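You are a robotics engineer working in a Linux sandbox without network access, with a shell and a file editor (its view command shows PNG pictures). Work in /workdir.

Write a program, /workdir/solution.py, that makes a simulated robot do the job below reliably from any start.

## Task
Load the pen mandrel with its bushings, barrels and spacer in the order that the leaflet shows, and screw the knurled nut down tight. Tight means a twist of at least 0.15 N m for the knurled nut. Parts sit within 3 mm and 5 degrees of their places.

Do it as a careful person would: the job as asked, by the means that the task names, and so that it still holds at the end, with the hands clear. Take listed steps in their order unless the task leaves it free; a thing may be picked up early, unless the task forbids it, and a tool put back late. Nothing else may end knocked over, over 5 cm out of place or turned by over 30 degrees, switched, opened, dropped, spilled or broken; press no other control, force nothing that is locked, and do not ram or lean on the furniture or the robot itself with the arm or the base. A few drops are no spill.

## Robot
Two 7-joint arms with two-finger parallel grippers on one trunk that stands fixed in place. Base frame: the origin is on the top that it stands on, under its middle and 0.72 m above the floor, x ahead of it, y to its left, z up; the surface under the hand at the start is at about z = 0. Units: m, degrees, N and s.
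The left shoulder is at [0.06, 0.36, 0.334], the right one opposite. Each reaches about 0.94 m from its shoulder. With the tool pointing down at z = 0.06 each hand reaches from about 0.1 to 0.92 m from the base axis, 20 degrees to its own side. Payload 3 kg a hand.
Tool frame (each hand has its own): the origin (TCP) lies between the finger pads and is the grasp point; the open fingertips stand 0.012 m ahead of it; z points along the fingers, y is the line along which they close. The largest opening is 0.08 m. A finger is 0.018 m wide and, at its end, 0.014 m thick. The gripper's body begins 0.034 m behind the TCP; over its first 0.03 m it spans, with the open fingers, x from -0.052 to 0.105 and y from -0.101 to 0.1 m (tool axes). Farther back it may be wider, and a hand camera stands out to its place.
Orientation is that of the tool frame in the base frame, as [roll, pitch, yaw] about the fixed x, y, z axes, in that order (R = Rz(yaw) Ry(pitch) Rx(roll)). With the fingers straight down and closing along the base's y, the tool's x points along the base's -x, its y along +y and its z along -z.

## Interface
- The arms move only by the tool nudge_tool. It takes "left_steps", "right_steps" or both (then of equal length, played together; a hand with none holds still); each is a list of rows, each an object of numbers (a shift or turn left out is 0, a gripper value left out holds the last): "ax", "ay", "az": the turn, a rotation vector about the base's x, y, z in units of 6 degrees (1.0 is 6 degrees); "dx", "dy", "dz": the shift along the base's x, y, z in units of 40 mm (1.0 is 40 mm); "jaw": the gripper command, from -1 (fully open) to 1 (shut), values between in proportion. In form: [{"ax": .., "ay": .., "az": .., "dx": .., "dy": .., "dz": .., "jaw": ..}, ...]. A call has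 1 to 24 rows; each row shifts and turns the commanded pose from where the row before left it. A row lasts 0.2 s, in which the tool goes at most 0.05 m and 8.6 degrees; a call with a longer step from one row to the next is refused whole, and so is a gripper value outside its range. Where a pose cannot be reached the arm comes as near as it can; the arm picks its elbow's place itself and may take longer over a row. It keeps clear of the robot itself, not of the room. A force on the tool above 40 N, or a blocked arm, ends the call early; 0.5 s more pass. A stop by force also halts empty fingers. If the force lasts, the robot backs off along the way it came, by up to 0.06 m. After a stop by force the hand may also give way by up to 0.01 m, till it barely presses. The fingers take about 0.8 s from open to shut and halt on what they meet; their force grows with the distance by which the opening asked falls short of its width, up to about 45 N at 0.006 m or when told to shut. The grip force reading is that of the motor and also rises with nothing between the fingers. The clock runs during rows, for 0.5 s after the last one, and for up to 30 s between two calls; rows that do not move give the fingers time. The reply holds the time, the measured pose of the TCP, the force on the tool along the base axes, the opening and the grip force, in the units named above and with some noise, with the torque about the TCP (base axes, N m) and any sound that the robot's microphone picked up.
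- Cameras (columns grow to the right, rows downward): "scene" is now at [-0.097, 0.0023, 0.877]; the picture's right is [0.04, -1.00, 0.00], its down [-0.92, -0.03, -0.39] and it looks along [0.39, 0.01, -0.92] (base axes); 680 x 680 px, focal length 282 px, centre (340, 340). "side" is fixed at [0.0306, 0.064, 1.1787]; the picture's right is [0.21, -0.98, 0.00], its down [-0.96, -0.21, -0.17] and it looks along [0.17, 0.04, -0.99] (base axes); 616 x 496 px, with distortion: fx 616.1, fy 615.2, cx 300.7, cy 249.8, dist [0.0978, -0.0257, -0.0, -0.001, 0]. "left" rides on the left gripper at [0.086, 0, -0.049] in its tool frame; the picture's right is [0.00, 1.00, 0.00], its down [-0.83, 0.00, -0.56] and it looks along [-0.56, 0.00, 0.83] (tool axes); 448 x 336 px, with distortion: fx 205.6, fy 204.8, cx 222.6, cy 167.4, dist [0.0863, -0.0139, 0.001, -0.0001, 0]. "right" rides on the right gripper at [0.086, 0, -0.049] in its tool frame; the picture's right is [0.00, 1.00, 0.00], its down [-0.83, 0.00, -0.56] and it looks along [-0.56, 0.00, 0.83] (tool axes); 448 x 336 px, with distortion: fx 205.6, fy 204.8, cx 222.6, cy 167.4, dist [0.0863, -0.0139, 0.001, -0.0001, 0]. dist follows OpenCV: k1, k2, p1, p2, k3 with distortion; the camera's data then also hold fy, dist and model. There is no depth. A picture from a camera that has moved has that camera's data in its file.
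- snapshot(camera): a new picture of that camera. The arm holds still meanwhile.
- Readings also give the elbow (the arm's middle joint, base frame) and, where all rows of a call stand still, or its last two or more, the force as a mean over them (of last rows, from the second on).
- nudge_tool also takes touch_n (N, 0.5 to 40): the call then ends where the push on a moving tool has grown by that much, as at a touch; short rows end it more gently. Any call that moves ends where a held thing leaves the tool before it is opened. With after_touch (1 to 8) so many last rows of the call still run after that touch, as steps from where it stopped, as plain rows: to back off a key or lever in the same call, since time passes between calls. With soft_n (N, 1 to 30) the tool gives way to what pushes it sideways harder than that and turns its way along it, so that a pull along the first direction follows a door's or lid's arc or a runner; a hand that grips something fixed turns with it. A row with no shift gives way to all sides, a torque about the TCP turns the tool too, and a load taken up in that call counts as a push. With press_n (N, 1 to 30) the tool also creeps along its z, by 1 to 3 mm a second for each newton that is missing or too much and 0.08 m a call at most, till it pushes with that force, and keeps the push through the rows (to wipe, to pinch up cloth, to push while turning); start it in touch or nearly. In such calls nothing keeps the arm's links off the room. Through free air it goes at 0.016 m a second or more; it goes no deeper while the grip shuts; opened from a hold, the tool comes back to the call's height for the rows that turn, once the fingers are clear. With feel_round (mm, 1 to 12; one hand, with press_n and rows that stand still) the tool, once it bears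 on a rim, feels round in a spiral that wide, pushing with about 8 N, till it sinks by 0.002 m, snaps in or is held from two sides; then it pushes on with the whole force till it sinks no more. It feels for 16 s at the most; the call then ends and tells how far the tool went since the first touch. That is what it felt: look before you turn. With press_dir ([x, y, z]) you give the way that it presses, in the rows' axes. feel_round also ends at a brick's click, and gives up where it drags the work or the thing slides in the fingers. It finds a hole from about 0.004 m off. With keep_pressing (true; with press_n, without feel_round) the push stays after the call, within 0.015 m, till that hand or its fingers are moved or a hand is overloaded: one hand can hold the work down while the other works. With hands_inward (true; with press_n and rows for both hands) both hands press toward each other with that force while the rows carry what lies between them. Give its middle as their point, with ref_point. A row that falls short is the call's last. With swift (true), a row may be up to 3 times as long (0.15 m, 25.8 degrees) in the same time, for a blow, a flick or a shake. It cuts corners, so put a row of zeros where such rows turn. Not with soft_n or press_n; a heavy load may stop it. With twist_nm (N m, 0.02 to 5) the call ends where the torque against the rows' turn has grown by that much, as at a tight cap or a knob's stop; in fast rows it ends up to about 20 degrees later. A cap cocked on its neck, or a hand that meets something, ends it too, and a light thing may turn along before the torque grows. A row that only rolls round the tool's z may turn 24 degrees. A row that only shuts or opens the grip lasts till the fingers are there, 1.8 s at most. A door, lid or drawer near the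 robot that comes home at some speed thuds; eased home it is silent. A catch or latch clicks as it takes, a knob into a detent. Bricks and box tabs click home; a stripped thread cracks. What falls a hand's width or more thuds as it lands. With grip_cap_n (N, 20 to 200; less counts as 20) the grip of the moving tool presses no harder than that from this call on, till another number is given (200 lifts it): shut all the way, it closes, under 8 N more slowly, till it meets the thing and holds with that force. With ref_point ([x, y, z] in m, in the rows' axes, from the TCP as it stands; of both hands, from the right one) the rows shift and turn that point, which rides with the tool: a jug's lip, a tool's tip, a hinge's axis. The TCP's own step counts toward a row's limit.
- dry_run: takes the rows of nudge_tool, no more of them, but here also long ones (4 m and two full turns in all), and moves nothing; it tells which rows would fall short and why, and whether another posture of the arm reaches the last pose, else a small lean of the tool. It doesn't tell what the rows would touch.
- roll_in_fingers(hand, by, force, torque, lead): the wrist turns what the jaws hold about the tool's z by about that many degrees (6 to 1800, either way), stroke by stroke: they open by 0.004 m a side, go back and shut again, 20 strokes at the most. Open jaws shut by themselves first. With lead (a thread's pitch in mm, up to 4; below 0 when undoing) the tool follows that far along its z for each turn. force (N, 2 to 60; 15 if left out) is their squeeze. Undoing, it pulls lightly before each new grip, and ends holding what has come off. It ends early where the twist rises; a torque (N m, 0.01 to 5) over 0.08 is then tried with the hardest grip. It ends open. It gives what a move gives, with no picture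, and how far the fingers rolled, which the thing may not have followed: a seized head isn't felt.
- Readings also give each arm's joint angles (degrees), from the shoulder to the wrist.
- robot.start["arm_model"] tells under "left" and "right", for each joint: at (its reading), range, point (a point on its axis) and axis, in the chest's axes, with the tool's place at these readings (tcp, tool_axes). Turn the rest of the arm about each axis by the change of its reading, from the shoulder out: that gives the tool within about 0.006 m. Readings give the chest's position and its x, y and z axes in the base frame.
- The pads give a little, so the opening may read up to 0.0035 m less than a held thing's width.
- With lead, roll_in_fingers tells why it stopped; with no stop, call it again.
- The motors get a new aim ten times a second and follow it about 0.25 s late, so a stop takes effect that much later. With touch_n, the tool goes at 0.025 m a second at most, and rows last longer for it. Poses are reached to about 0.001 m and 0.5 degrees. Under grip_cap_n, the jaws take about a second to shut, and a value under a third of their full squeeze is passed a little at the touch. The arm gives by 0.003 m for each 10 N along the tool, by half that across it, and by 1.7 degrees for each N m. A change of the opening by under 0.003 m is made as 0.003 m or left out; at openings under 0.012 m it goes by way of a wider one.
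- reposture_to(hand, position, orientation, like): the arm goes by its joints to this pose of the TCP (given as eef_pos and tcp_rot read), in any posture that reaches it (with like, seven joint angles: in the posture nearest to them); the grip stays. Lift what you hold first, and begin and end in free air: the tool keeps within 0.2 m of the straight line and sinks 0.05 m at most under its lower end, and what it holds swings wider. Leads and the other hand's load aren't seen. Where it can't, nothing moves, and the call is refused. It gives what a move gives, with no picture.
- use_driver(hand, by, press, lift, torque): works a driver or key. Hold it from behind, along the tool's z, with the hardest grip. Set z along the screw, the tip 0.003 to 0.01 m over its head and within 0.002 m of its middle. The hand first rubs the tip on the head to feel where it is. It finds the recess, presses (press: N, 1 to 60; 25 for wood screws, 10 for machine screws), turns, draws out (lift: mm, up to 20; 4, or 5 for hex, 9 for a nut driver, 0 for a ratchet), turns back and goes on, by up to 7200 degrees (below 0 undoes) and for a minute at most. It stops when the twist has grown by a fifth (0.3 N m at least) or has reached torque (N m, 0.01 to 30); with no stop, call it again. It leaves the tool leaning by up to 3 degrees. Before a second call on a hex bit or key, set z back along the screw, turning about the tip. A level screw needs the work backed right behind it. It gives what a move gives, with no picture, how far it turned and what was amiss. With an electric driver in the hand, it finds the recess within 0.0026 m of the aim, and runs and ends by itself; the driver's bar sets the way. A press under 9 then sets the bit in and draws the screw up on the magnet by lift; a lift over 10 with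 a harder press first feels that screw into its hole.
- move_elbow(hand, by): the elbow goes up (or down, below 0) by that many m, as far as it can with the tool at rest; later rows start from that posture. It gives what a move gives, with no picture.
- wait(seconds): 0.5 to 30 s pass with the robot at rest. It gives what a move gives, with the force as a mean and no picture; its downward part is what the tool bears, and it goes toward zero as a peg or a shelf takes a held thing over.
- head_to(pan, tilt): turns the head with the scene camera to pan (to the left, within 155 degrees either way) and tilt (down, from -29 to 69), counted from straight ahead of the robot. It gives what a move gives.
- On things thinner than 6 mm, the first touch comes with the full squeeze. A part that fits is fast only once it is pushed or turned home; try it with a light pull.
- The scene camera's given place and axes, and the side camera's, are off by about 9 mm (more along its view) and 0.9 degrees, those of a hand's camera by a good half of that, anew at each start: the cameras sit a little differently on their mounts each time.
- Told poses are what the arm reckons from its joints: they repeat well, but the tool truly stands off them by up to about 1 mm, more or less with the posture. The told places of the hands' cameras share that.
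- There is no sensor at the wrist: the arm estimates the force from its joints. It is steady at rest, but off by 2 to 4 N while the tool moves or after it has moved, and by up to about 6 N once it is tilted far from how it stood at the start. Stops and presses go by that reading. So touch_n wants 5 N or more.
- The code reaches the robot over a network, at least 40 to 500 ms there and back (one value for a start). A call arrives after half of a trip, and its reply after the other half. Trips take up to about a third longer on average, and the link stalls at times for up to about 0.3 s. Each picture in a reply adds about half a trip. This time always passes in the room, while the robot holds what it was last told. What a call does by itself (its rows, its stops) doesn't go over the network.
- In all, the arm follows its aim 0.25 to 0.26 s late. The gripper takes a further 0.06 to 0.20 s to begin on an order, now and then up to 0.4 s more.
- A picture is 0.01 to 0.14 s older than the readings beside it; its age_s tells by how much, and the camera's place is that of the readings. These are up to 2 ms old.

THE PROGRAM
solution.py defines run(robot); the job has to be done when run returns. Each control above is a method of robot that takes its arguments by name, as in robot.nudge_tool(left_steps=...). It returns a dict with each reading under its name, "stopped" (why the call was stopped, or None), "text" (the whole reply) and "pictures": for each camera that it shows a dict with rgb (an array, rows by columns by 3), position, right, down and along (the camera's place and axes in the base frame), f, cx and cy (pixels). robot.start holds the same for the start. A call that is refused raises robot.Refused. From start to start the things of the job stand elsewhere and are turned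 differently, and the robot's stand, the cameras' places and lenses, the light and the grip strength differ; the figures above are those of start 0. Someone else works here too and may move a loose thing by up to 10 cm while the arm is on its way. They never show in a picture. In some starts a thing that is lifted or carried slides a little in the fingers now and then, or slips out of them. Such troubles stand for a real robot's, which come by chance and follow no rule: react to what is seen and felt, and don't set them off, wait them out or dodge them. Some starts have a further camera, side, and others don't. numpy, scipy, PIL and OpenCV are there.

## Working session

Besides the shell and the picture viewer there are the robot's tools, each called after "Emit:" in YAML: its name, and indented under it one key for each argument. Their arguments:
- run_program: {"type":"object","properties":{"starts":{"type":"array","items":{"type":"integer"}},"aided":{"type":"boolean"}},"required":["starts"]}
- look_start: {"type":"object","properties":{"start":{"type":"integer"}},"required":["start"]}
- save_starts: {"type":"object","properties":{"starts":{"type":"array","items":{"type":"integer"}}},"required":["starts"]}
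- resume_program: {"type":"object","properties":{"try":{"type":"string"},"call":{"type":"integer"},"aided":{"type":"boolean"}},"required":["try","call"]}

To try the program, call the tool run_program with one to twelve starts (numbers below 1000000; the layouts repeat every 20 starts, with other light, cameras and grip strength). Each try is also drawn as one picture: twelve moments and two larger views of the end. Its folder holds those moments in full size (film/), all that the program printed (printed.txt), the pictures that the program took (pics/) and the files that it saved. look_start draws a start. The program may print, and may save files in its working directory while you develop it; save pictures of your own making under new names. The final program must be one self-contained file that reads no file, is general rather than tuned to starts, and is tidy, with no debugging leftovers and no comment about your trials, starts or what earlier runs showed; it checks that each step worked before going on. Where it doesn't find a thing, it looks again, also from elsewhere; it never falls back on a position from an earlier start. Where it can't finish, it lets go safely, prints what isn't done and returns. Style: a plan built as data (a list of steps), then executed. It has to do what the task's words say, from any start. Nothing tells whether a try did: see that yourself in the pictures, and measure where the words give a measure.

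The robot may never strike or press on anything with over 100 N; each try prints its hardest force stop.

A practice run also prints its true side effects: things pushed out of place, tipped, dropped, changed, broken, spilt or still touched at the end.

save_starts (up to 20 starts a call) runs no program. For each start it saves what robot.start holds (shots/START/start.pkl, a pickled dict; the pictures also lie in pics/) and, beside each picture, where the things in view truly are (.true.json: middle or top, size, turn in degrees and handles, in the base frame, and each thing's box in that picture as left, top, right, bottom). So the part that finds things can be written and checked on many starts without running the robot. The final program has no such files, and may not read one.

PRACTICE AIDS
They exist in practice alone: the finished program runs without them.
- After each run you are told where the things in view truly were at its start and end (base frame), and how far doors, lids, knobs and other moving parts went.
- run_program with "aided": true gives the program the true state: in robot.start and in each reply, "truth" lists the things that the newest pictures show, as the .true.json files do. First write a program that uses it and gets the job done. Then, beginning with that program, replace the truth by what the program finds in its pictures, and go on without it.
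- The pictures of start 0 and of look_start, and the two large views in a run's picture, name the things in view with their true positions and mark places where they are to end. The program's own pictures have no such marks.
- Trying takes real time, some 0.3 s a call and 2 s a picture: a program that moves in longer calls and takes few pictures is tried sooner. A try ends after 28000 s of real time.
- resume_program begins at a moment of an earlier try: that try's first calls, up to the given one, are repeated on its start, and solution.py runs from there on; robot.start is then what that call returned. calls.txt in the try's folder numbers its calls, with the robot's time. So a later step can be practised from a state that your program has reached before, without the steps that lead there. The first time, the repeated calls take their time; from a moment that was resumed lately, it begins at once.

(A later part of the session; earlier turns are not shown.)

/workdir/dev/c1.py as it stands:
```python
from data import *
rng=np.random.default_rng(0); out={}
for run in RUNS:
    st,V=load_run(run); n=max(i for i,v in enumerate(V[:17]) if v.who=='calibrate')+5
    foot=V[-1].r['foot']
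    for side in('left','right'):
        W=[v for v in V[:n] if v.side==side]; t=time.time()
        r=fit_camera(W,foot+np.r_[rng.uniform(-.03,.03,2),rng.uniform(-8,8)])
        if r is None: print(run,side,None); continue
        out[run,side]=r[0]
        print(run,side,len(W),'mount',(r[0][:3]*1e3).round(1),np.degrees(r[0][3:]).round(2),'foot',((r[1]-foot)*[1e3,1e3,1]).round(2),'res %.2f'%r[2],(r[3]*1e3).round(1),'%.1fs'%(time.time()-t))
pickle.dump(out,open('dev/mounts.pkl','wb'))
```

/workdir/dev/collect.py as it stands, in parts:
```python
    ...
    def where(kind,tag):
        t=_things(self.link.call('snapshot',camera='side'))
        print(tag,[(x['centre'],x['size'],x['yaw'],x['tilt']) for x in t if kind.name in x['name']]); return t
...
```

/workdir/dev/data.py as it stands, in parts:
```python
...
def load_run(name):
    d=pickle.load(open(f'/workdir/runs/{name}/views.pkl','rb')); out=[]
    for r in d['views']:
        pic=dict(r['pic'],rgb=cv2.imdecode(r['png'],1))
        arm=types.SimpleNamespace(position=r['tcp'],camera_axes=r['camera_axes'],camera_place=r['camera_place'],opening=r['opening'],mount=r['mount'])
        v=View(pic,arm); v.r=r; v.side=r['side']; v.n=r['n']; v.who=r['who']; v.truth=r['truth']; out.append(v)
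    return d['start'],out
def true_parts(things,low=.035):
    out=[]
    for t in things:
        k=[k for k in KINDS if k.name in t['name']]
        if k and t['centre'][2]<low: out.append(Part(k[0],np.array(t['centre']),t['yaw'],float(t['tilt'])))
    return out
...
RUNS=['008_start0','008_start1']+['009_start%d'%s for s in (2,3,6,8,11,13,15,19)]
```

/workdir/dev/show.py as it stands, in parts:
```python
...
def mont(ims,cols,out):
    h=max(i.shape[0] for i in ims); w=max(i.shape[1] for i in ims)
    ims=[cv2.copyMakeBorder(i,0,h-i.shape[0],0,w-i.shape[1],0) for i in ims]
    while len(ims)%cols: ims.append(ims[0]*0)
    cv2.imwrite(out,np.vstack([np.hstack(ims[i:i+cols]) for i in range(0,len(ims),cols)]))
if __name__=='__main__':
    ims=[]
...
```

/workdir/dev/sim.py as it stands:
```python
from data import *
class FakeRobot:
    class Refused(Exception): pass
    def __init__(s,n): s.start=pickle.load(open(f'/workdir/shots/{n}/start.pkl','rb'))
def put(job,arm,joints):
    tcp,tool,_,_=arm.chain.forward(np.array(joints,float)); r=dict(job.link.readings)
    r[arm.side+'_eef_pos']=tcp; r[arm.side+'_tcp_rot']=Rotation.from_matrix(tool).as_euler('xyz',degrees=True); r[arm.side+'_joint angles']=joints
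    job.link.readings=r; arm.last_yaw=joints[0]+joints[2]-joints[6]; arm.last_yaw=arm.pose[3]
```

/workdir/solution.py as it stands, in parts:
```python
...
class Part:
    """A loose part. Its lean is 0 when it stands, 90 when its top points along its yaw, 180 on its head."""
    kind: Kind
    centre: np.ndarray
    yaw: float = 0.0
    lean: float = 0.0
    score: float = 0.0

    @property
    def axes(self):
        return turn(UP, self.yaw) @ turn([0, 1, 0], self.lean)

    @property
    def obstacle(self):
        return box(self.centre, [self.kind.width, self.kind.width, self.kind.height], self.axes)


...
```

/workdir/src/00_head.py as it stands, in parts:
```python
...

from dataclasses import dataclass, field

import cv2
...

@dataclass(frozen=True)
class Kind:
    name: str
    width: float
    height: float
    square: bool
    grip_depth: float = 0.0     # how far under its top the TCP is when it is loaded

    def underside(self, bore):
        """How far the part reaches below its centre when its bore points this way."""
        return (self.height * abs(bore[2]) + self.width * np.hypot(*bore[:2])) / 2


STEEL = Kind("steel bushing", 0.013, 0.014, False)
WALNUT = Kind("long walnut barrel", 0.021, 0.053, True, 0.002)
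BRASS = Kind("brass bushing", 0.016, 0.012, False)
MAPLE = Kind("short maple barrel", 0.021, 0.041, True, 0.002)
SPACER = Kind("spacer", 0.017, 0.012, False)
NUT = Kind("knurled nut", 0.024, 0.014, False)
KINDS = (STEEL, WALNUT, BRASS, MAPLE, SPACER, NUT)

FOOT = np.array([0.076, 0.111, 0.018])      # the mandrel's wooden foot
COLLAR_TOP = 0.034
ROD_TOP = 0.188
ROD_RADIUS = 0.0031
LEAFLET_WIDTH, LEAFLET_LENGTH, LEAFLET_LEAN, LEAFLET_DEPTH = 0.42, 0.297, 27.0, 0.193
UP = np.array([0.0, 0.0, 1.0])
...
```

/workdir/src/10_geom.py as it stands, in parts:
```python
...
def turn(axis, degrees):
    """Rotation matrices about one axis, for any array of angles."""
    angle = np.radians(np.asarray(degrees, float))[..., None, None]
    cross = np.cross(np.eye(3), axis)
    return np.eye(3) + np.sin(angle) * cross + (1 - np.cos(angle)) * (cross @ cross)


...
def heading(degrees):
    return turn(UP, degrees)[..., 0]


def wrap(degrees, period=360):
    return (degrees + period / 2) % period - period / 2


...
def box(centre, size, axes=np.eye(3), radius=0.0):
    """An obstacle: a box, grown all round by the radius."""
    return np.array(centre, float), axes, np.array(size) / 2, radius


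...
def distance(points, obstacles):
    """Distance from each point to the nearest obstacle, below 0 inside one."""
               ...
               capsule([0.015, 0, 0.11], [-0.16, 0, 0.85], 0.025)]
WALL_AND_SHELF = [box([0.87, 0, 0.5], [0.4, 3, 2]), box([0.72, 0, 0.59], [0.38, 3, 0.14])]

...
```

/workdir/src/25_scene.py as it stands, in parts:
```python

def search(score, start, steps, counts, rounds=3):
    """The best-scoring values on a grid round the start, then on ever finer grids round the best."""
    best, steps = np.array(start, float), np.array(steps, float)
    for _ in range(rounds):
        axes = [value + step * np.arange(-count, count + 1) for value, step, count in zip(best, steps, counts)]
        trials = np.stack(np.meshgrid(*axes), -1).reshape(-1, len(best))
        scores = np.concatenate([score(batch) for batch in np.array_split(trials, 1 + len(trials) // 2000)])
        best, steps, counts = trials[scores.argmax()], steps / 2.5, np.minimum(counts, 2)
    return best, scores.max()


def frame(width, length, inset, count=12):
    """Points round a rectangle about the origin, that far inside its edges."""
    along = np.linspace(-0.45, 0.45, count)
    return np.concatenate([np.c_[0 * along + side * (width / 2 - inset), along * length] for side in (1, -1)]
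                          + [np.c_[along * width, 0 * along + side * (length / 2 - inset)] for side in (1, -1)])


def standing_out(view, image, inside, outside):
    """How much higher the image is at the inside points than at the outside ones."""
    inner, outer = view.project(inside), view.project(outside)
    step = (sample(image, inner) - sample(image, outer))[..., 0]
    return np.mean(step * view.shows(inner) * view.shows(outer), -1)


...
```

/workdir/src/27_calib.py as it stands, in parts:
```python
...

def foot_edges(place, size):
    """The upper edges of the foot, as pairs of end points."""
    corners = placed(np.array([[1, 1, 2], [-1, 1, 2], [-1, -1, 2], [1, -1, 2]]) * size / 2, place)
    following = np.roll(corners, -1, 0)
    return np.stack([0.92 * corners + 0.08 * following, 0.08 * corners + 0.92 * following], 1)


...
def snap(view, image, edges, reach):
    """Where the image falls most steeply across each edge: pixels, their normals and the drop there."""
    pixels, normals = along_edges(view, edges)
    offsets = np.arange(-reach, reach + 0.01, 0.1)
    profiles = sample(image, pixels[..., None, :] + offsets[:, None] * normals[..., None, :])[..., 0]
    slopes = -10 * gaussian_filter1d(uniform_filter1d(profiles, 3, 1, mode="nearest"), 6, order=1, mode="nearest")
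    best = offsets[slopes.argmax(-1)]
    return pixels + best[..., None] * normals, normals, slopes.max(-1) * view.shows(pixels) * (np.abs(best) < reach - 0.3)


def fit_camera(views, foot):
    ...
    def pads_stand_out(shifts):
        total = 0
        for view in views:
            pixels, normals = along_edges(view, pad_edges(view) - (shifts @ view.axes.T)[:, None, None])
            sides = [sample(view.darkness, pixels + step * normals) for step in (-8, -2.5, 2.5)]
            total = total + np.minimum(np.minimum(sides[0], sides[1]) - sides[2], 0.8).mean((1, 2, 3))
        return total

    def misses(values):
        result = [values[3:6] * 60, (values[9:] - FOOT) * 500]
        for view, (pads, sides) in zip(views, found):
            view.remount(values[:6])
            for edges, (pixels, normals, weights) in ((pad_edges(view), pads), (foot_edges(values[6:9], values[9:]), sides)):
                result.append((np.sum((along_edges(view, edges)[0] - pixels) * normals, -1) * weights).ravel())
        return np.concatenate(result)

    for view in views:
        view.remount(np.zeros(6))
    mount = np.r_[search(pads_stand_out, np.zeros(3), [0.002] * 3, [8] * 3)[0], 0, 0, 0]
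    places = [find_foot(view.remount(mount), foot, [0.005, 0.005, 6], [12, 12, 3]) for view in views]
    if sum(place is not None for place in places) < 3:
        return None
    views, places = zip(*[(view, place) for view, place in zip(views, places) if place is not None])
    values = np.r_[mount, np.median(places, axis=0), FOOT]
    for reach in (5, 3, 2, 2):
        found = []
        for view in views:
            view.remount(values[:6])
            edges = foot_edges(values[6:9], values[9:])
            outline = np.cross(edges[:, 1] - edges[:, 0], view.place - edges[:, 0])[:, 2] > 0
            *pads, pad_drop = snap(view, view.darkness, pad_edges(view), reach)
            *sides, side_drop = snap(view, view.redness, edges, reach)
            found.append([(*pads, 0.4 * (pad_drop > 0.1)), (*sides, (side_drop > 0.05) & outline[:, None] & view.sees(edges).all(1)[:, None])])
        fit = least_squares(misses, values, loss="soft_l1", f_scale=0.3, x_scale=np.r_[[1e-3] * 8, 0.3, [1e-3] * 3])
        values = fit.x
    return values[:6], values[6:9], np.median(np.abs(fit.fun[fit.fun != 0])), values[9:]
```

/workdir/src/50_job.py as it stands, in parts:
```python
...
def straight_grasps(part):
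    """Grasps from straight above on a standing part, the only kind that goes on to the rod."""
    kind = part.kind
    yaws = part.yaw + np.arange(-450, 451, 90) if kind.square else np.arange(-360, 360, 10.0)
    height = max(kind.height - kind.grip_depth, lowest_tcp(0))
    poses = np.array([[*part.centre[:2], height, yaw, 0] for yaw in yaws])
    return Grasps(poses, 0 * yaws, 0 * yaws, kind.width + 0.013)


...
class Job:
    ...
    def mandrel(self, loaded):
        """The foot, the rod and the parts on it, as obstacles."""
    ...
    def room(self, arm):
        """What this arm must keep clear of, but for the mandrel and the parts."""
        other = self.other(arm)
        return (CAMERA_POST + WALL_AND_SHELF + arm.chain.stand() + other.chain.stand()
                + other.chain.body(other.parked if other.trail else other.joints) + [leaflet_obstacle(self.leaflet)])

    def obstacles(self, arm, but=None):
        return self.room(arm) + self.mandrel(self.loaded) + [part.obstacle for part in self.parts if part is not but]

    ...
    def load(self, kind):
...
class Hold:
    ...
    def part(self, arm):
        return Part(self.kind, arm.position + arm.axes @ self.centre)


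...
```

View /workdir/dev/m0.png

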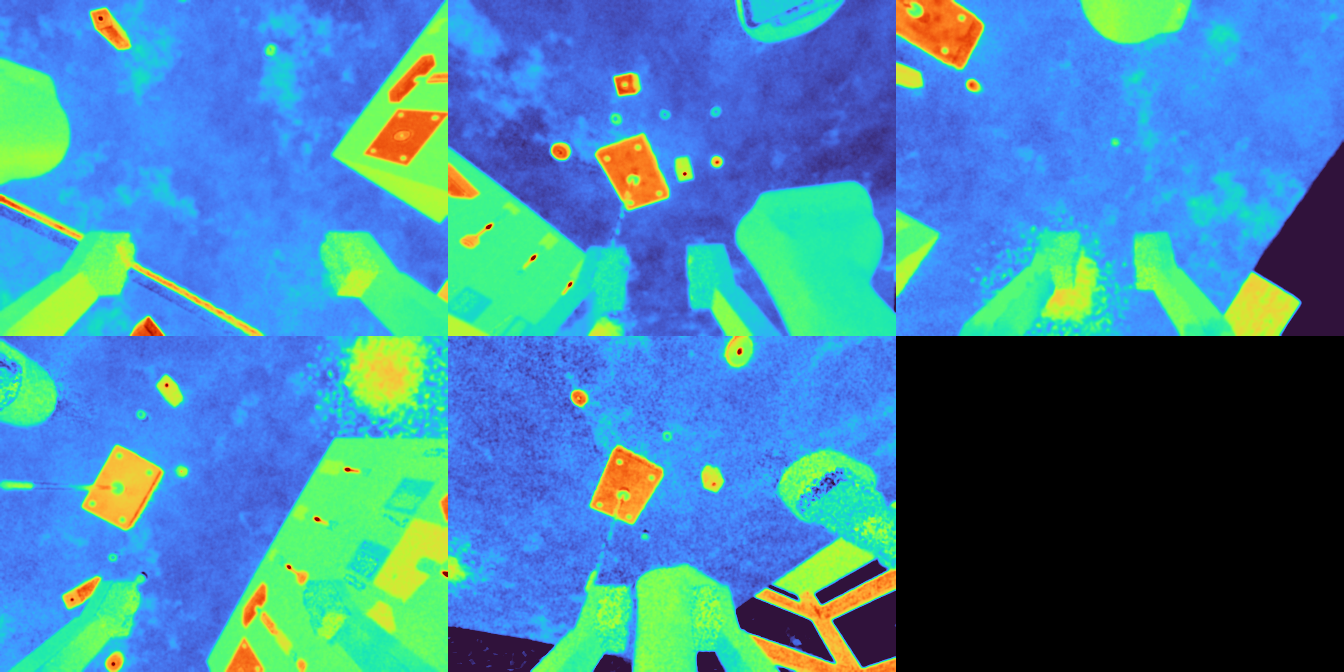

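```bash
cd /workdir; python - <<'EOF'
p='/workdir/src/00_head.py'; s=open(p).read()
a=s.index('@dataclass(frozen=True)'); b=s.index('FOOT = ')
s=s[:a]+'''@dataclass(frozen=True)
class Kind:
    name: str
    width: float
    height: float
    square: bool
    colour: tuple               # how much lighter, redder and yellower than the bench it looks
    colour_spread: tuple
    hub: float = 0.0            # the height of a narrow hub at its lower end

    def underside(self, bore):
        """How far the part reaches below its centre when its bore points this way."""
        return (self.height * abs(bore[2]) + self.width * np.hypot(*bore[:2])) / 2


STEEL = Kind("steel bushing", 0.013, 0.014, False, (0.15, 0.12, -0.08), (0.55, 0.07, 0.13))
WALNUT = Kind("long walnut barrel", 0.021, 0.053, True, (-0.25, 0.38, 0.05), (0.35, 0.08, 0.12))
BRASS = Kind("brass bushing", 0.016, 0.012, False, (0.1, 0.30, 0.48), (0.6, 0.10, 0.26))
MAPLE = Kind("short maple barrel", 0.021, 0.041, True, (0.5, 0.24, 0.05), (0.35, 0.07, 0.12))
SPACER = Kind("spacer", 0.017, 0.012, False, (-0.6, 0.13, -0.11), (0.35, 0.07, 0.11))
NUT = Kind("knurled nut", 0.024, 0.014, False, (0.15, 0.32, 0.55), (0.6, 0.10, 0.30), 0.004)
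KINDS = (STEEL, WALNUT, BRASS, MAPLE, SPACER, NUT)
BORE, HUB_WIDTH = 0.007, 0.014

'''+s[b:]
s=s.replace("from dataclasses import dataclass, field\n","from dataclasses import dataclass, replace\nfrom functools import cache\n")
s=s.replace("FOOT = np.array([0.076, 0.111, 0.018])","FOOT = np.array([0.078, 0.112, 0.020])")
open(p,'w').write(s)
p='/workdir/src/50_job.py'; s=open(p).read()
s=s.replace("kind.height - kind.grip_depth","kind.height - 0.002 * kind.square")
open(p,'w').write(s)
EOF
cat > src/20_view.py <<'EOF'


# ------------------------------------------------------------------------------------------
# Pictures
# ------------------------------------------------------------------------------------------

FINGER_BOXES = [(0.006, 0.0, [0.020, 0.014, 0.022]), (0.012, -0.014, [0.022, 0.019, 0.016]),
                (0.016, -0.035, [0.024, 0.026, 0.030])]     # how far out, how far along, size


def camera_axes(picture):
    return Rotation.from_matrix(np.array([picture["right"], picture["down"], picture["along"]]).T).as_matrix()


class View:
    """A picture and its camera. A hand's camera is placed by the hand's reading and its mount."""

    def __init__(self, picture, arm=None):
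        self.rgb = picture["rgb"].astype(np.float32)
        red, green, blue = np.moveaxis(np.log(self.rgb + 8), -1, 0)
        self.light, self.redness, self.yellowness = (red + green + blue) / 3, red - green, green - blue
        self.size = np.array(self.rgb.shape[1::-1])
        self.focal = np.array([picture["f"], picture.get("fy", picture["f"])])
        self.middle = np.array([picture["cx"], picture["cy"]])
        self.distortion = np.array(picture.get("dist", np.zeros(5)), float)
        self.place, self.axes = np.array(picture["position"], float), camera_axes(picture)
        self.fingers = []
        if arm:
            self.tcp, self.tool, self.opening = arm.position, self.axes @ arm.camera_axes.T, arm.opening
            self.fingers = [box(self.tcp + self.tool @ [0, side * (self.opening / 2 + out), z], size, self.tool)
                            for side in (1, -1) for out, z, size in FINGER_BOXES]
            self.told = self.tcp + self.tool @ arm.camera_place, self.axes
            self.remount(arm.mount)

    def remount(self, mount):
        """Shift and turn the camera from its told place, in its own axes."""
        place, axes = self.told
        self.place, self.axes = place + axes @ mount[:3], axes @ Rotation.from_rotvec(mount[3:]).as_matrix()
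        return self

    def project(self, points):
        local = np.reshape(points - self.place, (-1, 3)) @ self.axes
        x, y = local.T[:2] / np.maximum(local[:, 2], 1e-3)
        k1, k2, p1, p2, k3 = self.distortion
        r2 = np.minimum(x * x + y * y, 3.0)
        gain = 1 + r2 * (k1 + r2 * (k2 + r2 * k3)) + 2 * (p2 * x + p1 * y)
        pixels = np.stack([x * gain + r2 * p2, y * gain + r2 * p1], -1) * self.focal + self.middle
        return pixels.reshape(np.shape(points)[:-1] + (2,))

    def shows(self, pixels, margin=2):
        return ((pixels > margin) & (pixels < self.size - 1 - margin)).all(-1)

    def sees(self, points):
        """Which points lie in the picture and are not hidden by the camera's own fingers."""
        return self.shows(self.project(points)) & ~hidden(self.place, points, self.fingers)

    def study(self, obstacles, bench=None):
        """Work out the layers in which parts are sought: the colours against the bench's, and where
        the picture is clear of the fingers and of these obstacles."""
        pixels = np.stack(np.meshgrid(*[np.arange(1.5, length, 4) for length in self.size]), -1)
        flat = cv2.undistortPoints((pixels.reshape(-1, 1, 2) - self.middle) / self.focal, np.eye(3), self.distortion)
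        rays = np.dstack([flat.reshape(pixels.shape), np.ones(pixels.shape[:2])]) @ self.axes.T
        ground = self.place + rays * (self.place[2] - 0.003) / np.maximum(-rays[..., 2:], 0.1)
        clear = ~hidden(self.place, ground, self.fingers + obstacles)
        colours = np.dstack([self.light, self.redness, self.yellowness])
        on_bench = clear & (distance(ground, [BENCH]) < 0.01)
        self.bench = np.median(colours[2::4, 2::4][on_bench], axis=0) if on_bench.sum() > 200 else bench
        clear = cv2.resize(clear.astype(np.float32), self.size, interpolation=cv2.INTER_LINEAR)
        self.layers = np.dstack([cv2.GaussianBlur(colours - self.bench, (0, 0), 0.5), np.float32(clear > 0.7)])
        return self


def hidden(eye, points, obstacles):
    """Which points have an obstacle between them and the eye."""
    rays = np.reshape(points - eye, (-1, 3))
    blocked = np.zeros(len(rays), bool)
    for obstacle in obstacles:
        centre, axes, half, radius = obstacle
        origin, local = (eye - centre) @ axes, rays @ axes + 1e-12
        sides = np.copysign(half + radius, local)
        enter, leave = np.maximum(((-sides - origin) / local).max(1), 0), np.minimum(((sides - origin) / local).min(1), 1)
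        near = np.flatnonzero((enter < leave) & ~blocked)
        inside = eye + rays[near] * np.linspace(enter[near], leave[near], 7)[1:-1, :, None]
        blocked[near] = distance(inside, [obstacle]).min(0) < 1e-6
    return blocked.reshape(np.shape(points)[:-1])


def sample(image, pixels):
    """The image's values at an array of pixels [column, row]; outside the image they are 0."""
    flat = np.reshape(pixels, (-1, 2))
    sheet = np.zeros((len(flat) // 512 + 1, 512, 2), np.float32)
    sheet.reshape(-1, 2)[:len(flat)] = flat
    values = cv2.remap(image, sheet, None, cv2.INTER_LINEAR).reshape((-1,) + image.shape[2:])
    return values[:len(flat)].reshape(np.shape(pixels)[:-1] + image.shape[2:])


def grid(centre, half, step, z=0.0):
    """Points of a level rectangle, with x along the first axis and y along the second."""
    along, across = [np.arange(-round(extent / step), round(extent / step) + 1) * step for extent in np.broadcast_to(half, 2)]
    return np.stack(np.broadcast_arrays(centre[0] + along[:, None], centre[1] + across, z), -1)


def search(score, start, steps, counts, rounds=3):
    """The best-scoring values on a grid round the start, then on ever finer grids round the best."""
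    best, steps = np.array(start, float), np.array(steps, float)
    for _ in range(rounds):
        axes = [value + step * np.arange(-count, count + 1) for value, step, count in zip(best, steps, counts)]
        trials = np.stack(np.meshgrid(*axes), -1).reshape(-1, len(best))
        scores = np.concatenate([score(batch) for batch in np.array_split(trials, 1 + len(trials) // 500)])
        best, steps, counts = trials[scores.argmax()], steps / 2.5, np.minimum(counts, 2)
    return best, scores.max()
EOF
python - <<'EOF'
p='/workdir/src/25_scene.py'; s=open(p).read()
a=s.index('def search'); b=s.index('def frame')
s=s[:a]+s[b:]
s=s.replace("step = (sample(image, inner) - sample(image, outer))[..., 0]","step = sample(image, inner) - sample(image, outer)")
open(p,'w').write(s)
p='/workdir/src/27_calib.py'; s=open(p).read()
s=s.replace("normals[..., None, :])[..., 0]","normals[..., None, :])").replace("view.darkness","-view.light").replace(".mean((1, 2, 3))",".mean((1, 2))")
open(p,'w').write(s)
p='/workdir/src/10_geom.py'; s=open(p).read()
s=s.replace("WALL_AND_SHELF =","BENCH = box([0.27, 0, 0], [0.76, 0.84, 0])\nWALL_AND_SHELF =")
open(p,'w').write(s)
EOF
cat > src/30_parts.py <<'EOF'


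# ------------------------------------------------------------------------------------------
# Finding the parts
# ------------------------------------------------------------------------------------------

@dataclass(eq=False)
class Part:
    """A loose part. Its lean is 0 when it stands, 90 when its top points along its yaw, 180 on its head."""
    kind: Kind
    centre: np.ndarray
    yaw: float = 0.0
    lean: float = 0.0
    score: float = 0.0

    @property
    def axes(self):
        return turn(UP, self.yaw) @ turn([0, 1, 0], self.lean)

    @property
    def obstacle(self):
        return box(self.centre, [self.kind.width, self.kind.width, self.kind.height], self.axes)


def prism_edges(width, low, high, sides):
    """A prism's lower, upper and upright edges, each as its ends and the normals of the faces that meet in it."""
    normals = heading(np.arange(sides) * 360 / sides)
    before = np.roll(normals, 1, 0)
    corners = (normals + before) * width / 2 / (1 + normals[0] @ before[0])
    following, up = np.roll(corners, -1, 0), np.tile(UP, (sides, 1))
    return [np.stack(edge, 1) for edge in ((corners + low * UP, following + low * UP, normals, -up),
                                           (corners + high * UP, following + high * UP, normals, up),
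                                           (corners + low * UP, corners + high * UP, normals, before))]


@cache
def shape_of(kind):
    """In a part's own frame: pieces of its edges [middle, extent, normal, other normal] and
    points of its skin [point, normal]."""
    half, sides = kind.height / 2, 4 if kind.square else 14
    edges = prism_edges(kind.width, kind.hub - half, half, sides)
    rims = prism_edges(BORE, -half, half, 8)[:2] + prism_edges(HUB_WIDTH, -half, half, 10)[:bool(kind.hub)]
    edges = np.concatenate(edges + [rim[:, [0, 1, 3, 3]] for rim in rims])
    pieces = []
    for a, b, *normals in edges:
        count = int(np.linalg.norm(b - a) / 0.0075) + 1
        pieces += [[a + (b - a) * (i + 0.5) / count, (b - a) / count, *normals] for i in range(count)]
    around = heading(np.arange(0, 360, 90 if kind.square else 45))
    skin = ([[out * (kind.width + BORE) / 4 + end * half * UP, end * UP] for out in around for end in (1, -1)]
            + [[out * kind.width / 2 + along * half * UP, out] for out in around for along in (-0.4, 0.4)])
    return np.array(pieces), np.array(skin)


CONTRAST_WEIGHTS = np.float32([1, 2.5, 1.5])    # of lightness, redness and yellowness


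def likeness(kind, centres, axes, views, reach):
    """How well parts with these centres and axes fit the views: their edges must show within that
    many metres, and what faces upward must have the kind's colour."""
    pieces, skin = [(shape.reshape(-1, 3) @ np.swapaxes(axes, -1, -2)).reshape((-1,) + shape.shape) for shape in shape_of(kind)]
    smooth = np.abs(np.sum(pieces[0, :, 2] * pieces[0, :, 3], -1) - 0.9) < 0.05
    points, spots = centres[:, None] + pieces[:, :, 0], centres[:, None] + skin[:, :, 0]
    edge = length = colour = area = 0.0
    for view in views:
        one, other = np.einsum("hpk,hpnk->nhp", view.place - points, pieces[:, :, 2:]) > 0
        starts, ends = view.project(points - pieces[:, :, 1] / 2), view.project(points + pieces[:, :, 1] / 2)
        extents = np.linalg.norm(ends - starts, axis=-1) + 1e-6
        step = max(0.9, reach * view.focal[0] / np.linalg.norm(view.place - centres[0]))
        across = (ends - starts)[..., ::-1] * [-step, step] / extents[..., None]
        left, right = [sample(view.layers, (starts + ends) / 2 + side * across) for side in (1, -1)]
        contrast = np.sqrt((left - right)[..., :3] ** 2 @ CONTRAST_WEIGHTS ** 2)
        clear = left[..., 3] * right[..., 3]
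        weights = extents * np.where(smooth, one ^ other, one | other) * (0.15 + 0.85 * clear)
        edge = edge + np.sum(weights * clear * np.log1p(contrast / 0.15), 1)
        length = length + weights.sum(1)
        seen = sample(view.layers, view.project(spots))
        facing = np.einsum("hpk,hpk->hp", view.place - spots, skin[:, :, 1]) > 0
        weights = facing * seen[..., 3] * np.maximum(skin[:, :, 1, 2], 0)
        off = np.sum(((seen[..., :3] - kind.colour) / kind.colour_spread) ** 2, -1)
        colour, area = colour + np.sum(weights * np.log1p(off / 2), 1), area + weights.sum(1)
    return edge / (length + 5) - 0.3 * (colour + 0.5) / (area + 0.5)


def best_views(views, point, count=4):
    """The views that show a point best."""
    ring = point + 0.008 * heading(np.arange(0, 360, 60))
    clear = [view for view in views if sample(view.layers, view.project(ring))[:, 3].mean() > 0.6]
    return sorted(clear, key=lambda view: np.linalg.norm(view.place - point) ** 2 / view.place[2])[:count]


def fit_part(part, views, span, turns):
    """The part moved by up to the span, and if told so turned at will, to where it fits the views best."""
    def score(reach):
        return lambda places: likeness(part.kind, np.c_[places[:, :2], np.full(len(places), part.centre[2])],
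                                       turn(UP, places[:, 2]) @ turn([0, 1, 0], part.lean), views, reach)

    period = (360 if part.kind.hub else 180) if 0 < part.lean < 180 else 90 * part.kind.square
    yaw_step, count = 12 if part.kind.square else 20, int(np.ceil(span / 0.002))
    place, _ = search(score(0.0014), [*part.centre[:2], part.yaw], [0.002, 0.002, yaw_step],
                      [count, count, int(np.ceil(period / yaw_step / 2)) if turns else int(period > 0)], 1)
    place, value = search(score(0.0006), place, [0.0007, 0.0007, yaw_step / 3], [2, 2, 2 * (period > 0)], 2)
    return replace(part, centre=np.r_[place[:2], part.centre[2]], yaw=place[2], score=value)


def oddness(view):
    """How much each pixel differs from its surroundings."""
    window = 2 * int(0.04 * view.focal[0] / view.place[2] / 4) + 1
    small = np.uint8(np.clip(view.layers[2::4, 2::4, :3] * 80 + 128, 0, 255))
    around = cv2.resize((np.float32(cv2.medianBlur(small, window)) - 128) / 80, view.size)
    return np.sqrt((view.layers[..., :3] - around) ** 2 @ CONTRAST_WEIGHTS ** 2)


def find_spots(views, points):
    """The points of a grid, 2 mm apart, at which something stands out in the views; the clearest first."""
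    total = weight = 0.0
    for view in views:
        pixels = view.project(points)
        clear = sample(view.layers, pixels)[..., 3] * (view.place[2] / np.linalg.norm(points - view.place, axis=-1)) ** 3
        total, weight = total + clear * np.minimum(sample(oddness(view), pixels), 0.8), weight + clear
    total, weight = [cv2.GaussianBlur(layer, (0, 0), 1.6) for layer in (total, weight)]
    odd = total / (weight + 0.15)
    peaks = (odd == maximum_filter(odd, 9)) & (odd > 0.16)
    return points[peaks][np.argsort(-odd[peaks])], np.sort(odd[peaks])[::-1]


def guesses_at(spot, floor, kinds, views):
    """Parts of each kind and in each posture that might be at a spot, fitted to the views."""
    views = best_views(views, spot, 3)
    if not views:
        return []
    patch = grid(spot, 0.004, 0.002, spot[2])
    colour = np.median([sample(view.layers, view.project(patch)) for view in views], axis=(0, 1, 2))
    guesses = []
    for kind in kinds:
        if np.linalg.norm(((colour[:3] - kind.colour) / kind.colour_spread)[1:]) < 3.2:
            for lean in (0, 90, 180)[:2 + bool(kind.hub)]:
                rest = np.r_[spot[:2], floor + (kind.width if lean == 90 else kind.height) / 2]
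                guesses.append(fit_part(Part(kind, rest, 0, lean), views, 0.016 if kind.square else 0.006, True))
    return guesses
EOF
python dev/c1.py | head -20
cat > dev/d1.py <<'EOF'
from sim import *
M=pickle.load(open('dev/mounts.pkl','rb'))
def prep(run,sel=None):
    st,V=load_run(run); job=Job(FakeRobot(int(run[9:]))); job.foot,job.leaflet=V[-1].r['foot'],V[-1].r['leaflet']
    for a in job.arms: put(job,a,a.parked)
    V=[v for v in V if (run,v.side) in M]
    for v in V: v.remount(M[run,v.side])
    def study(v):
        arm=job.arms[v.side=='right']; K={k.name:k for k in KINDS}
        return v.study(job.room(arm)+job.mandrel([K[n] for n in v.r['loaded']]),np.array([4.4,-.2,.1],np.float32))
    return job,V,study
if __name__=='__main__':
  for run in sys.argv[1:] or RUNS:
    job,V,study=prep(run); n=[i for i,v in enumerate(V) if v.who=='pick'][0]; t=time.time()
    W=[study(v) for v in V[:n]]; t1=time.time()
    T=[]
    for v in W:
        for p in true_parts(v.truth):
            T=[q for q in T if not(q.kind is p.kind and np.linalg.norm(q.centre-p.centre)<.003)]+[p]
    spots,odd=find_spots(W,grid([.27,0],[.38,.55],.002,.01)); t2=time.time()
    print(run,len(spots),'spots; study %.1f spots %.1f'%(t1-t,t2-t1)); hit=set(); false=[]
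    for s,o in zip(spots,odd):
        near=[p for p in T if np.linalg.norm((p.centre-s)[:2])<.018]
        if not near: false.append('%.2f(%.2f,%.2f)'%(o,*s[:2])); continue
        G=sorted(guesses_at(s,0,KINDS,W),key=lambda g:-g.score); p=near[0]; hit.add(p)
        print('  %.2f'%o,p.kind.name[:7],((s-p.centre)[:2]*1e3).round(0),' | '.join('%s%d %.2f'%(g.kind.name[:7],g.lean,g.score) for g in G[:3]),G and ((G[0].centre-p.centre)[:2]*1e3).round(1),G and p.kind.square and round(wrap(G[0].yaw-p.yaw,90)))
    print('  missed',[(p.kind.name,p.centre) for p in T if p not in hit],'false',*false[:12],'%.1fs'%(time.time()-t2))
EOF
python dev/d1.py 008_start0 009_start3 009_start19
```

```text
008_start0 left 7 mount [ 2.  -1.4  8.2] [-0.09  0.37 -0.14] foot [ 0.62 -0.28 -0.13] res 0.08 [ 77.3 112.3  22. ] 0.7s
008_start0 right 8 mount [-0.3  6.1  7.2] [-0.35  0.07 -0.06] foot [ 0.74  0.43 -0.01] res 0.06 [ 77.1 111.8  22.8] 0.8s
008_start1 left 7 mount [-2.5 -0.1 -6.3] [ 0.17 -0.03  0.03] foot [-0.23  0.09 -0.47] res 0.09 [ 78.2 113.7  20.4] 0.6s
008_start1 right 8 mount [ 2.3 -6.5 -0.3] [ 0.05 -0.25  0.43] foot [-0.93  0.7   0.15] res 0.08 [ 77.3 112.   21.9] 0.8s
009_start2 left 8 mount [ -2.3   3.3 -10.9] [ 0.61  0.11 -0.32] foot [ 0.25  0.13 -0.06] res 0.08 [ 78.1 112.8  21.6] 0.8s
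009_start2 right 5 mount [-0.   5.1 -5.6] [ 0.45  0.53 -0.42] foot [-0.32  0.35 -0.  ] res 0.04 [ 78.6 112.   20.9] 0.4s
009_start3 left 8 mount [1.  2.  0.9] [0.17 0.89 0.18] foot [-0.14 -0.34 -0.17] res 0.08 [ 77.7 112.2  21.6] 0.8s
009_start3 right 8 mount [ 1.2 10.1 -3.4] [-0.39  0.07  0.01] foot [-0.17 -0.14 -0.03] res 0.08 [ 78.1 112.9  21.4] 0.8s
009_start6 left 8 mount [-3.   3.1 -1.5] [ 0.45  0.05 -0.31] foot [ 0.25 -0.72 -0.12] res 0.08 [ 77.7 112.7  21.7] 1.0s
009_start6 right 5 mount [3.4 1.7 7.1] [0.04 0.33 0.45] foot [0.04 0.9  0.13] res 0.04 [ 78.6 112.2  20.5] 0.4s
009_start8 left 8 mount [-2.1  3.8 -5.5] [ 0.24  0.45 -0.28] foot [-0.34  0.16  0.09] res 0.08 [ 77.7 112.5  21.4] 0.9s
009_start8 right 5 mount [ 1.1  1.5 11.2] [-0.03  0.15  0.43] foot [-1.29  0.3   0.08] res 0.04 [ 78.8 112.   20.7] 0.4s
009_start11 left 8 mount [-3.6  1.2 -4.1] [ 0.25 -0.12  0.41] foot [0.31 0.21 0.03] res 0.06 [ 78.2 113.   21.2] 0.8s
009_start11 right 5 mount [ 0.6  6.3 -1.3] [-0.21  0.03 -0.32] foot [ 0.69  0.35 -0.3 ] res 0.04 [ 78.3 112.   20. ] 0.4s
009_start13 left 8 mount [4.3 4.6 0.1] [ 0.32  0.44 -0.95] foot [ 0.47 -0.09  0.08] res 0.08 [ 78.2 113.   22.4] 0.9s
009_start13 right 5 mount [ 5.5 -0.6 -5.3] [ 0.25 -0.17  0.22] foot [-0.25 -0.09  0.04] res 0.04 [ 79.  112.1  21.1] 0.4s
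009_start15 left 8 mount [-1.  -1.6 -6.4] [0.73 0.6  0.01] foot [ 0.75  0.09 -0.16] res 0.08 [ 77.9 112.5  20.6] 0.8s
009_start15 right 8 mount [0.7 0.4 0.2] [0.02 0.18 0.14] foot [ 0.31  0.29 -0.15] res 0.08 [ 77.3 112.2  22.3] 0.8s
009_start19 left 8 mount [-1.3 -0.1 -4.7] [ 0.01  0.14 -0.05] foot [ 0.12 -0.45 -0.03] res 0.10 [ 77.3 112.2  21.8] 0.8s
009_start19 right 5 mount [ 2.7 -0.6  7.8] [ 0.21 -0.13  0.05] foot [0.52 0.5  0.04] res 0.04 [ 77.8 112.1  22.6] 0.4s
008_start0 75 spots; study 0.7 spots 0.3
  0.79 knurled [0. 1.] knurled0 1.63 | knurled180 1.28 | knurled90 1.17 [ 0.3 -0.6] False
  0.77 long wa [ 6. -3.] long wa0 1.14 | knurled0 0.60 | knurled90 0.58 [ 0.7 -0.6] 1
  0.77 brass b [1. 0.] brass b0 1.59 | brass b90 1.29 | knurled180 0.99 [1.7 0.7] False
  0.74 spacer [1. 1.] spacer0 1.32 | steel b0 1.02 | spacer90 1.01 [ 1.  -0.3] False
  0.73 short m [-2.  2.] short m0 1.46 | short m90 0.74 | brass b90 0.73 [-0.4  0. ] 0
  0.59 steel b [1. 0.] steel b0 1.61 | steel b90 1.07 | spacer90 0.79 [0.3 0. ] False
  0.54 steel b [2. 1.] steel b0 1.17 | steel b90 0.76 | spacer0 0.62 [ 1.6 -0. ] False
  missed [] false 0.73(0.06,0.01) 0.72(0.09,0.01) 0.68(0.35,-0.46) 0.64(0.17,-0.46) 0.64(0.29,0.13) 0.63(0.29,0.18) 0.63(0.21,-0.46) 0.63(0.46,-0.46) 0.63(0.44,-0.46) 0.62(0.42,-0.46) 0.62(0.29,0.15) 0.62(0.48,-0.46) 3.9s
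009_start3 52 spots; study 0.8 spots 0.3
  0.79 knurled [-1.  0.] knurled0 1.74 | brass b90 1.36 | knurled180 1.25 [-1.  -0.3] False
  0.78 brass b [1. 0.] brass b0 1.53 | brass b90 1.30 | knurled90 0.93 [ 0.3 -0.7] False
  0.77 long wa [8. 6.] short m0 0.86 | long wa0 0.79 | knurled90 0.60 [-1.  -2.9] 0
  0.76 spacer [ 1. -1.] spacer0 1.36 | spacer90 1.12 | steel b0 1.07 [ 0.7 -0.7] False
  0.72 short m [ 6. -2.] short m0 1.33 | knurled90 0.66 | brass b90 0.66 [-1.  -0.3] 0
  0.58 steel b [1. 0.] steel b0 1.33 | steel b90 0.86 | spacer0 0.64 [-0.3  0.4] False
  0.52 steel b [ 1. -2.] steel b0 1.16 | steel b90 0.84 | spacer0 0.63 [-0.1 -1. ] False
  missed [] false 0.57(0.24,-0.04) 0.56(0.24,0.02) 0.56(0.06,0.27) 0.55(0.24,-0.02) 0.44(0.10,0.02) 0.44(0.09,-0.29) 0.42(0.04,0.04) 0.41(0.13,0.38) 0.40(0.06,-0.27) 0.39(0.19,0.05) 0.38(0.21,0.05) 0.38(0.09,0.29) 4.5s
009_start19 80 spots; study 0.6 spots 0.3
  0.78 knurled [1. 0.] knurled0 1.52 | brass b90 1.13 | knurled180 1.13 [-0. -1.] False
  0.78 long wa [2. 4.] long wa0 1.30 | knurled90 0.69 | brass b90 0.69 [0.4 0. ] 1
  0.78 brass b [1. 0.] brass b0 1.64 | brass b90 1.26 | knurled180 0.91 [ 0.3 -0.7] False
  0.74 short m [ 6. -1.] short m0 1.66 | brass b90 0.82 | knurled0 0.75 [-0.3 -1. ] 1
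  0.71 spacer [1. 0.] spacer0 1.30 | steel b0 1.06 | spacer90 1.05 [0.6 0. ] False
  0.63 steel b [0. 0.] steel b0 1.62 | steel b90 1.19 | brass b0 0.89 [-0.7 -0.4] False
  0.55 steel b [1. 0.] steel b0 1.44 | steel b90 0.94 | spacer90 0.76 [0.7 0. ] False
  missed [] false 0.63(0.38,-0.53) 0.62(0.48,-0.46) 0.62(0.39,-0.46) 0.61(0.20,-0.46) 0.61(0.50,-0.46) 0.60(0.29,0.15) 0.59(0.31,-0.47) 0.59(0.15,-0.46) 0.59(0.06,0.27) 0.57(0.42,-0.47) 0.57(0.33,-0.47) 0.57(0.24,-0.47) 3.9s
```

```bash
cd /workdir; cat > dev/d2.py <<'EOF'
from d1 import *
A=[];b=[];tag=[]
for run in RUNS:
    job,V,study=prep(run)
    for v in V:
        if v.tool[2,2]>-.97: continue
        P=[p for p in true_parts(v.truth) if p.lean<3 and v.sees(p.centre) and not p.kind.square and np.linalg.norm(p.centre-v.place)<.30 and np.linalg.norm(p.centre-v.tcp)>.02]
        if not P: continue
        study(v)
        for p in P:
            if not best_views([v],p.centre): continue
            p.centre[2]=p.kind.height/2; f=fit_part(replace(p,lean=0),[v],.004,False)
            if f.score<.9: continue
            e=(f.centre-p.centre)@v.tool*1e3; d=(p.centre+UP*p.kind.height/2-v.place)@v.tool
            A.append([d[0]/d[2],d[1]/d[2],d[2]]); b.append(e[:2]); tag.append((run,v.side,p.kind.name,v.who))
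A=np.array(A);b=np.array(b)
for name,m in (('near',A[:,2]<.11),('mid',(A[:,2]>.11)&(A[:,2]<.2)),('far',A[:,2]>.2)):
    X=np.r_[np.c_[np.ones(m.sum()),0*A[m,0],A[m,0]],np.c_[0*A[m,0],np.ones(m.sum()),A[m,1]]]; y=np.r_[b[m,0],b[m,1]]
    r=least_squares(lambda c:X@c-y,np.zeros(3),loss='soft_l1',f_scale=.7); print(name,m.sum(),'dx,dy,slope',r.x.round(2),'rms',np.sqrt(np.mean(r.fun**2)).round(2),'raw',np.sqrt(np.mean(y**2)).round(2))
m=(A[:,2]<.2)&(abs(A[:,1])<.1)
for k in KINDS:
    mm=m&np.array([t[2]==k.name for t in tag])
    if mm.any(): print(k.name,mm.sum(),'near',b[mm&(A[:,2]<.11)].mean(0),b[mm&(A[:,2]<.11)].std(0),'mid',b[mm&(A[:,2]>.11)].mean(0))
EOF
python dev/d2.py 2>&1 | grep -v Warn
```

```text
near 34 dx,dy,slope [0.08 0.02 1.78] rms 0.71 raw 1.6
mid 49 dx,dy,slope [ 0.37 -0.06  1.8 ] rms 0.65 raw 1.2
far 7 dx,dy,slope [ 0.04 -0.22  2.6 ] rms 0.86 raw 0.91
steel bushing 25 near [-1.681 -0.018] [0.694 0.448] mid [-0.62  -0.166]
brass bushing 8 near [-1.832 -0.375] [1.068 0.318] mid [-0.805 -0.546]
spacer 2 near [-2.017  0.345] [0. 0.] mid [-1.094  0.503]
knurled nut 4 near [-1.681  0.085] [0.943 0.069] mid [-1.619 -0.15 ]
```

```bash
cd /workdir; sed -i 's/^PAD_FRONT, PAD_TOP, PAD_TIP = .*/PAD_FRONT, PAD_TOP = 0.0088, -0.0062                # a pad'"'"'s faces, in the tool frame/' src/27_calib.py; python dev/c1.py | cut -c1-140; python dev/d2.py 2>&1 | grep -v -i Warn
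```

```text
008_start0 left 7 mount [ 2.  -2.6  9.9] [-0.21  0.34 -0.15] foot [ 0.39 -0.28 -0.18] res 0.07 [ 77.5 112.1  20.6] 0.7s
008_start0 right 8 mount [-0.2  5.   8.7] [-0.39  0.04 -0.01] foot [ 0.72  0.41 -0.08] res 0.04 [ 77.4 111.7  21. ] 0.7s
008_start1 left 7 mount [-2.5 -1.3 -4.7] [ 0.07 -0.02  0.01] foot [-0.15  0.22 -0.44] res 0.08 [ 77.9 113.3  19.6] 0.6s
008_start1 right 8 mount [ 2.2 -7.7  1.4] [-0.08 -0.24  0.44] foot [-1.02  0.5   0.17] res 0.08 [ 77.  111.9  21. ] 0.8s
009_start2 left 8 mount [-2.3  2.2 -9.3] [ 0.53  0.1  -0.29] foot [ 0.13  0.2  -0.13] res 0.08 [ 77.7 112.4  20.7] 0.8s
009_start2 right 5 mount [-0.1  3.7 -3.9] [ 0.24  0.55 -0.42] foot [-0.34  0.19  0.05] res 0.04 [ 78.2 112.1  20.3] 0.4s
009_start3 left 8 mount [0.9 0.8 2.5] [0.05 0.9  0.14] foot [-0.13 -0.21 -0.12] res 0.05 [ 77.6 112.1  20.3] 0.7s
009_start3 right 8 mount [ 1.1  8.9 -1.8] [-0.51  0.1   0.05] foot [-0.25 -0.27 -0.12] res 0.08 [ 78.  112.6  20.4] 0.8s
009_start6 left 8 mount [-3.1  1.9  0.1] [ 0.36  0.07 -0.32] foot [ 0.19 -0.65 -0.08] res 0.08 [ 77.3 112.2  21.1] 0.8s
009_start6 right 5 mount [3.3 0.4 8.8] [-0.18  0.36  0.44] foot [0.01 0.78 0.13] res 0.04 [ 78.2 112.3  19.9] 0.4s
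009_start8 left 8 mount [-2.1  2.6 -3.9] [ 0.15  0.45 -0.26] foot [-0.42  0.17  0.07] res 0.08 [ 77.3 112.   20.7] 0.8s
009_start8 right 5 mount [ 1.   0.2 12.9] [-0.24  0.18  0.42] foot [-1.34  0.19  0.06] res 0.04 [ 78.4 112.   20. ] 0.4s
009_start11 left 8 mount [-3.6  0.  -2.5] [ 0.16 -0.11  0.42] foot [0.22 0.2  0.  ] res 0.04 [ 77.7 112.4  20.6] 0.8s
009_start11 right 5 mount [0.4 4.9 0.4] [-0.46  0.09 -0.36] foot [ 0.73  0.13 -0.22] res 0.04 [ 78.  111.9  19.8] 0.4s
009_start13 left 8 mount [4.3 3.4 1.7] [ 0.24  0.43 -0.93] foot [0.39 0.02 0.04] res 0.08 [ 77.9 112.6  21.4] 0.9s
009_start13 right 5 mount [ 5.5 -1.9 -3.6] [ 0.06 -0.16  0.23] foot [-0.25 -0.23  0.05] res 0.04 [ 78.8 112.1  20.3] 0.4s
009_start15 left 8 mount [-1.1 -2.8 -4.8] [ 0.64  0.61 -0.03] foot [ 0.68  0.14 -0.12] res 0.08 [ 77.8 112.1  19.5] 0.8s
009_start15 right 8 mount [ 0.7 -0.8  1.8] [-0.09  0.18  0.15] foot [ 0.27  0.05 -0.18] res 0.08 [ 77.3 112.1  21.1] 0.8s
009_start19 left 8 mount [-1.3 -1.3 -3.1] [-0.1   0.14 -0.06] foot [ 0.03 -0.37 -0.06] res 0.10 [ 77.  111.9  20.8] 0.7s
009_start19 right 5 mount [ 2.7 -1.8  9.5] [ 0.05 -0.11  0.05] foot [0.48 0.32 0.07] res 0.04 [ 77.7 112.   21.5] 0.4s
near 34 dx,dy,slope [0.21 0.05 0.29] rms 0.61 raw 0.62
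mid 48 dx,dy,slope [ 0.21 -0.06  0.13] rms 0.6 raw 0.61
far 15 dx,dy,slope [-0.05 -0.35  0.62] rms 0.66 raw 0.7
steel bushing 25 near [-0.067  0.045] [0.611 0.419] mid [ 0.232 -0.133]
brass bushing 8 near [-0.091 -0.39 ] [1.136 0.318] mid [ 0.111 -0.386]
spacer 2 near [-0.208  0.365] [0. 0.] mid [-0.209  0.364]
knurled nut 4 near [-0.177  0.062] [1.143 0.108] mid [-0.039 -0.084]
```

```bash
cd /workdir; python - <<'EOF'
p='/workdir/src/27_calib.py'; s=open(p).read()
s=s.replace("def foot_edges(place, size):","def foot_edges(place):").replace("* size / 2, place)","* FOOT / 2, place)")
s=s.replace("result = [values[3:6] * 60, (values[9:] - FOOT) * 500]","result = [values[3:6] * 60]").replace("foot_edges(values[6:9], values[9:])","foot_edges(values[6:])")
s=s.replace("np.median(places, axis=0), FOOT]","np.median(places, axis=0)]").replace("np.r_[[1e-3] * 8, 0.3, [1e-3] * 3]","[1e-3] * 8 + [0.3]")
s=s.replace("values[6:9], np.median(np.abs(fit.fun[fit.fun != 0])), values[9:]","values[6:], np.median(np.abs(fit.fun[fit.fun != 0]))")
open(p,'w').write(s)
EOF
sed -i 's/,(r\[3\]\*1e3).round(1)//' dev/c1.py; python dev/c1.py | cut -c1-120 | awk '{print}' | head -8;  python dev/d2.py 2>&1 | head -3
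cat > dev/v5.py <<'EOF'
from d1 import *
ims=[]
for run,idx in (('009_start3',(2,4,7,8,12,14)),('009_start19',(3,5,7))):
    job,V,study=prep(run)
    for i in idx:
        v=study(V[i]); im=np.uint8(np.clip(v.rgb[:,:,::-1]*1.5,0,255)).copy()
        c,_=cv2.findContours(np.uint8(v.layers[...,3]),cv2.RETR_LIST,cv2.CHAIN_APPROX_NONE); cv2.drawContours(im,c,-1,(0,0,255),1); ims.append(im)
mont(ims,3,'dev/m0.png')
EOF
python dev/v5.py
```

```text
008_start0 left 7 mount [ 2.1 -2.6  9.9] [-0.22  0.33 -0.11] foot [ 0.4  -0.39 -0.21] res 0.08 0.6s
008_start0 right 8 mount [-0.2  5.1  8.7] [-0.34  0.02  0.01] foot [ 0.75  0.43 -0.09] res 0.08 0.6s
008_start1 left 7 mount [-2.6 -1.3 -4.7] [0.06 0.   0.  ] foot [-0.12  0.07 -0.47] res 0.11 0.6s
008_start1 right 8 mount [ 2.3 -7.7  1.4] [-0.06 -0.26  0.46] foot [-1.02  0.51  0.16] res 0.08 0.7s
009_start2 left 8 mount [-2.3  2.1 -9.3] [ 0.53  0.11 -0.32] foot [ 0.17  0.31 -0.12] res 0.08 0.8s
009_start2 right 5 mount [-0.   3.8 -3.9] [ 0.28  0.54 -0.42] foot [-0.34  0.16 -0.02] res 0.04 0.4s
009_start3 left 8 mount [0.9 0.8 2.5] [0.07 0.91 0.14] foot [-0.13 -0.23 -0.09] res 0.08 0.7s
009_start3 right 8 mount [ 1.2  8.9 -1.8] [-0.48  0.05  0.05] foot [-0.22 -0.35 -0.14] res 0.08 0.7s
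near 34 dx,dy,slope [0.2  0.02 0.21] rms 0.62 raw 0.62
mid 48 dx,dy,slope [ 0.22 -0.06  0.05] rms 0.6 raw 0.61
far 14 dx,dy,slope [ 0.31 -0.28  0.17] rms 0.73 raw 0.76
```

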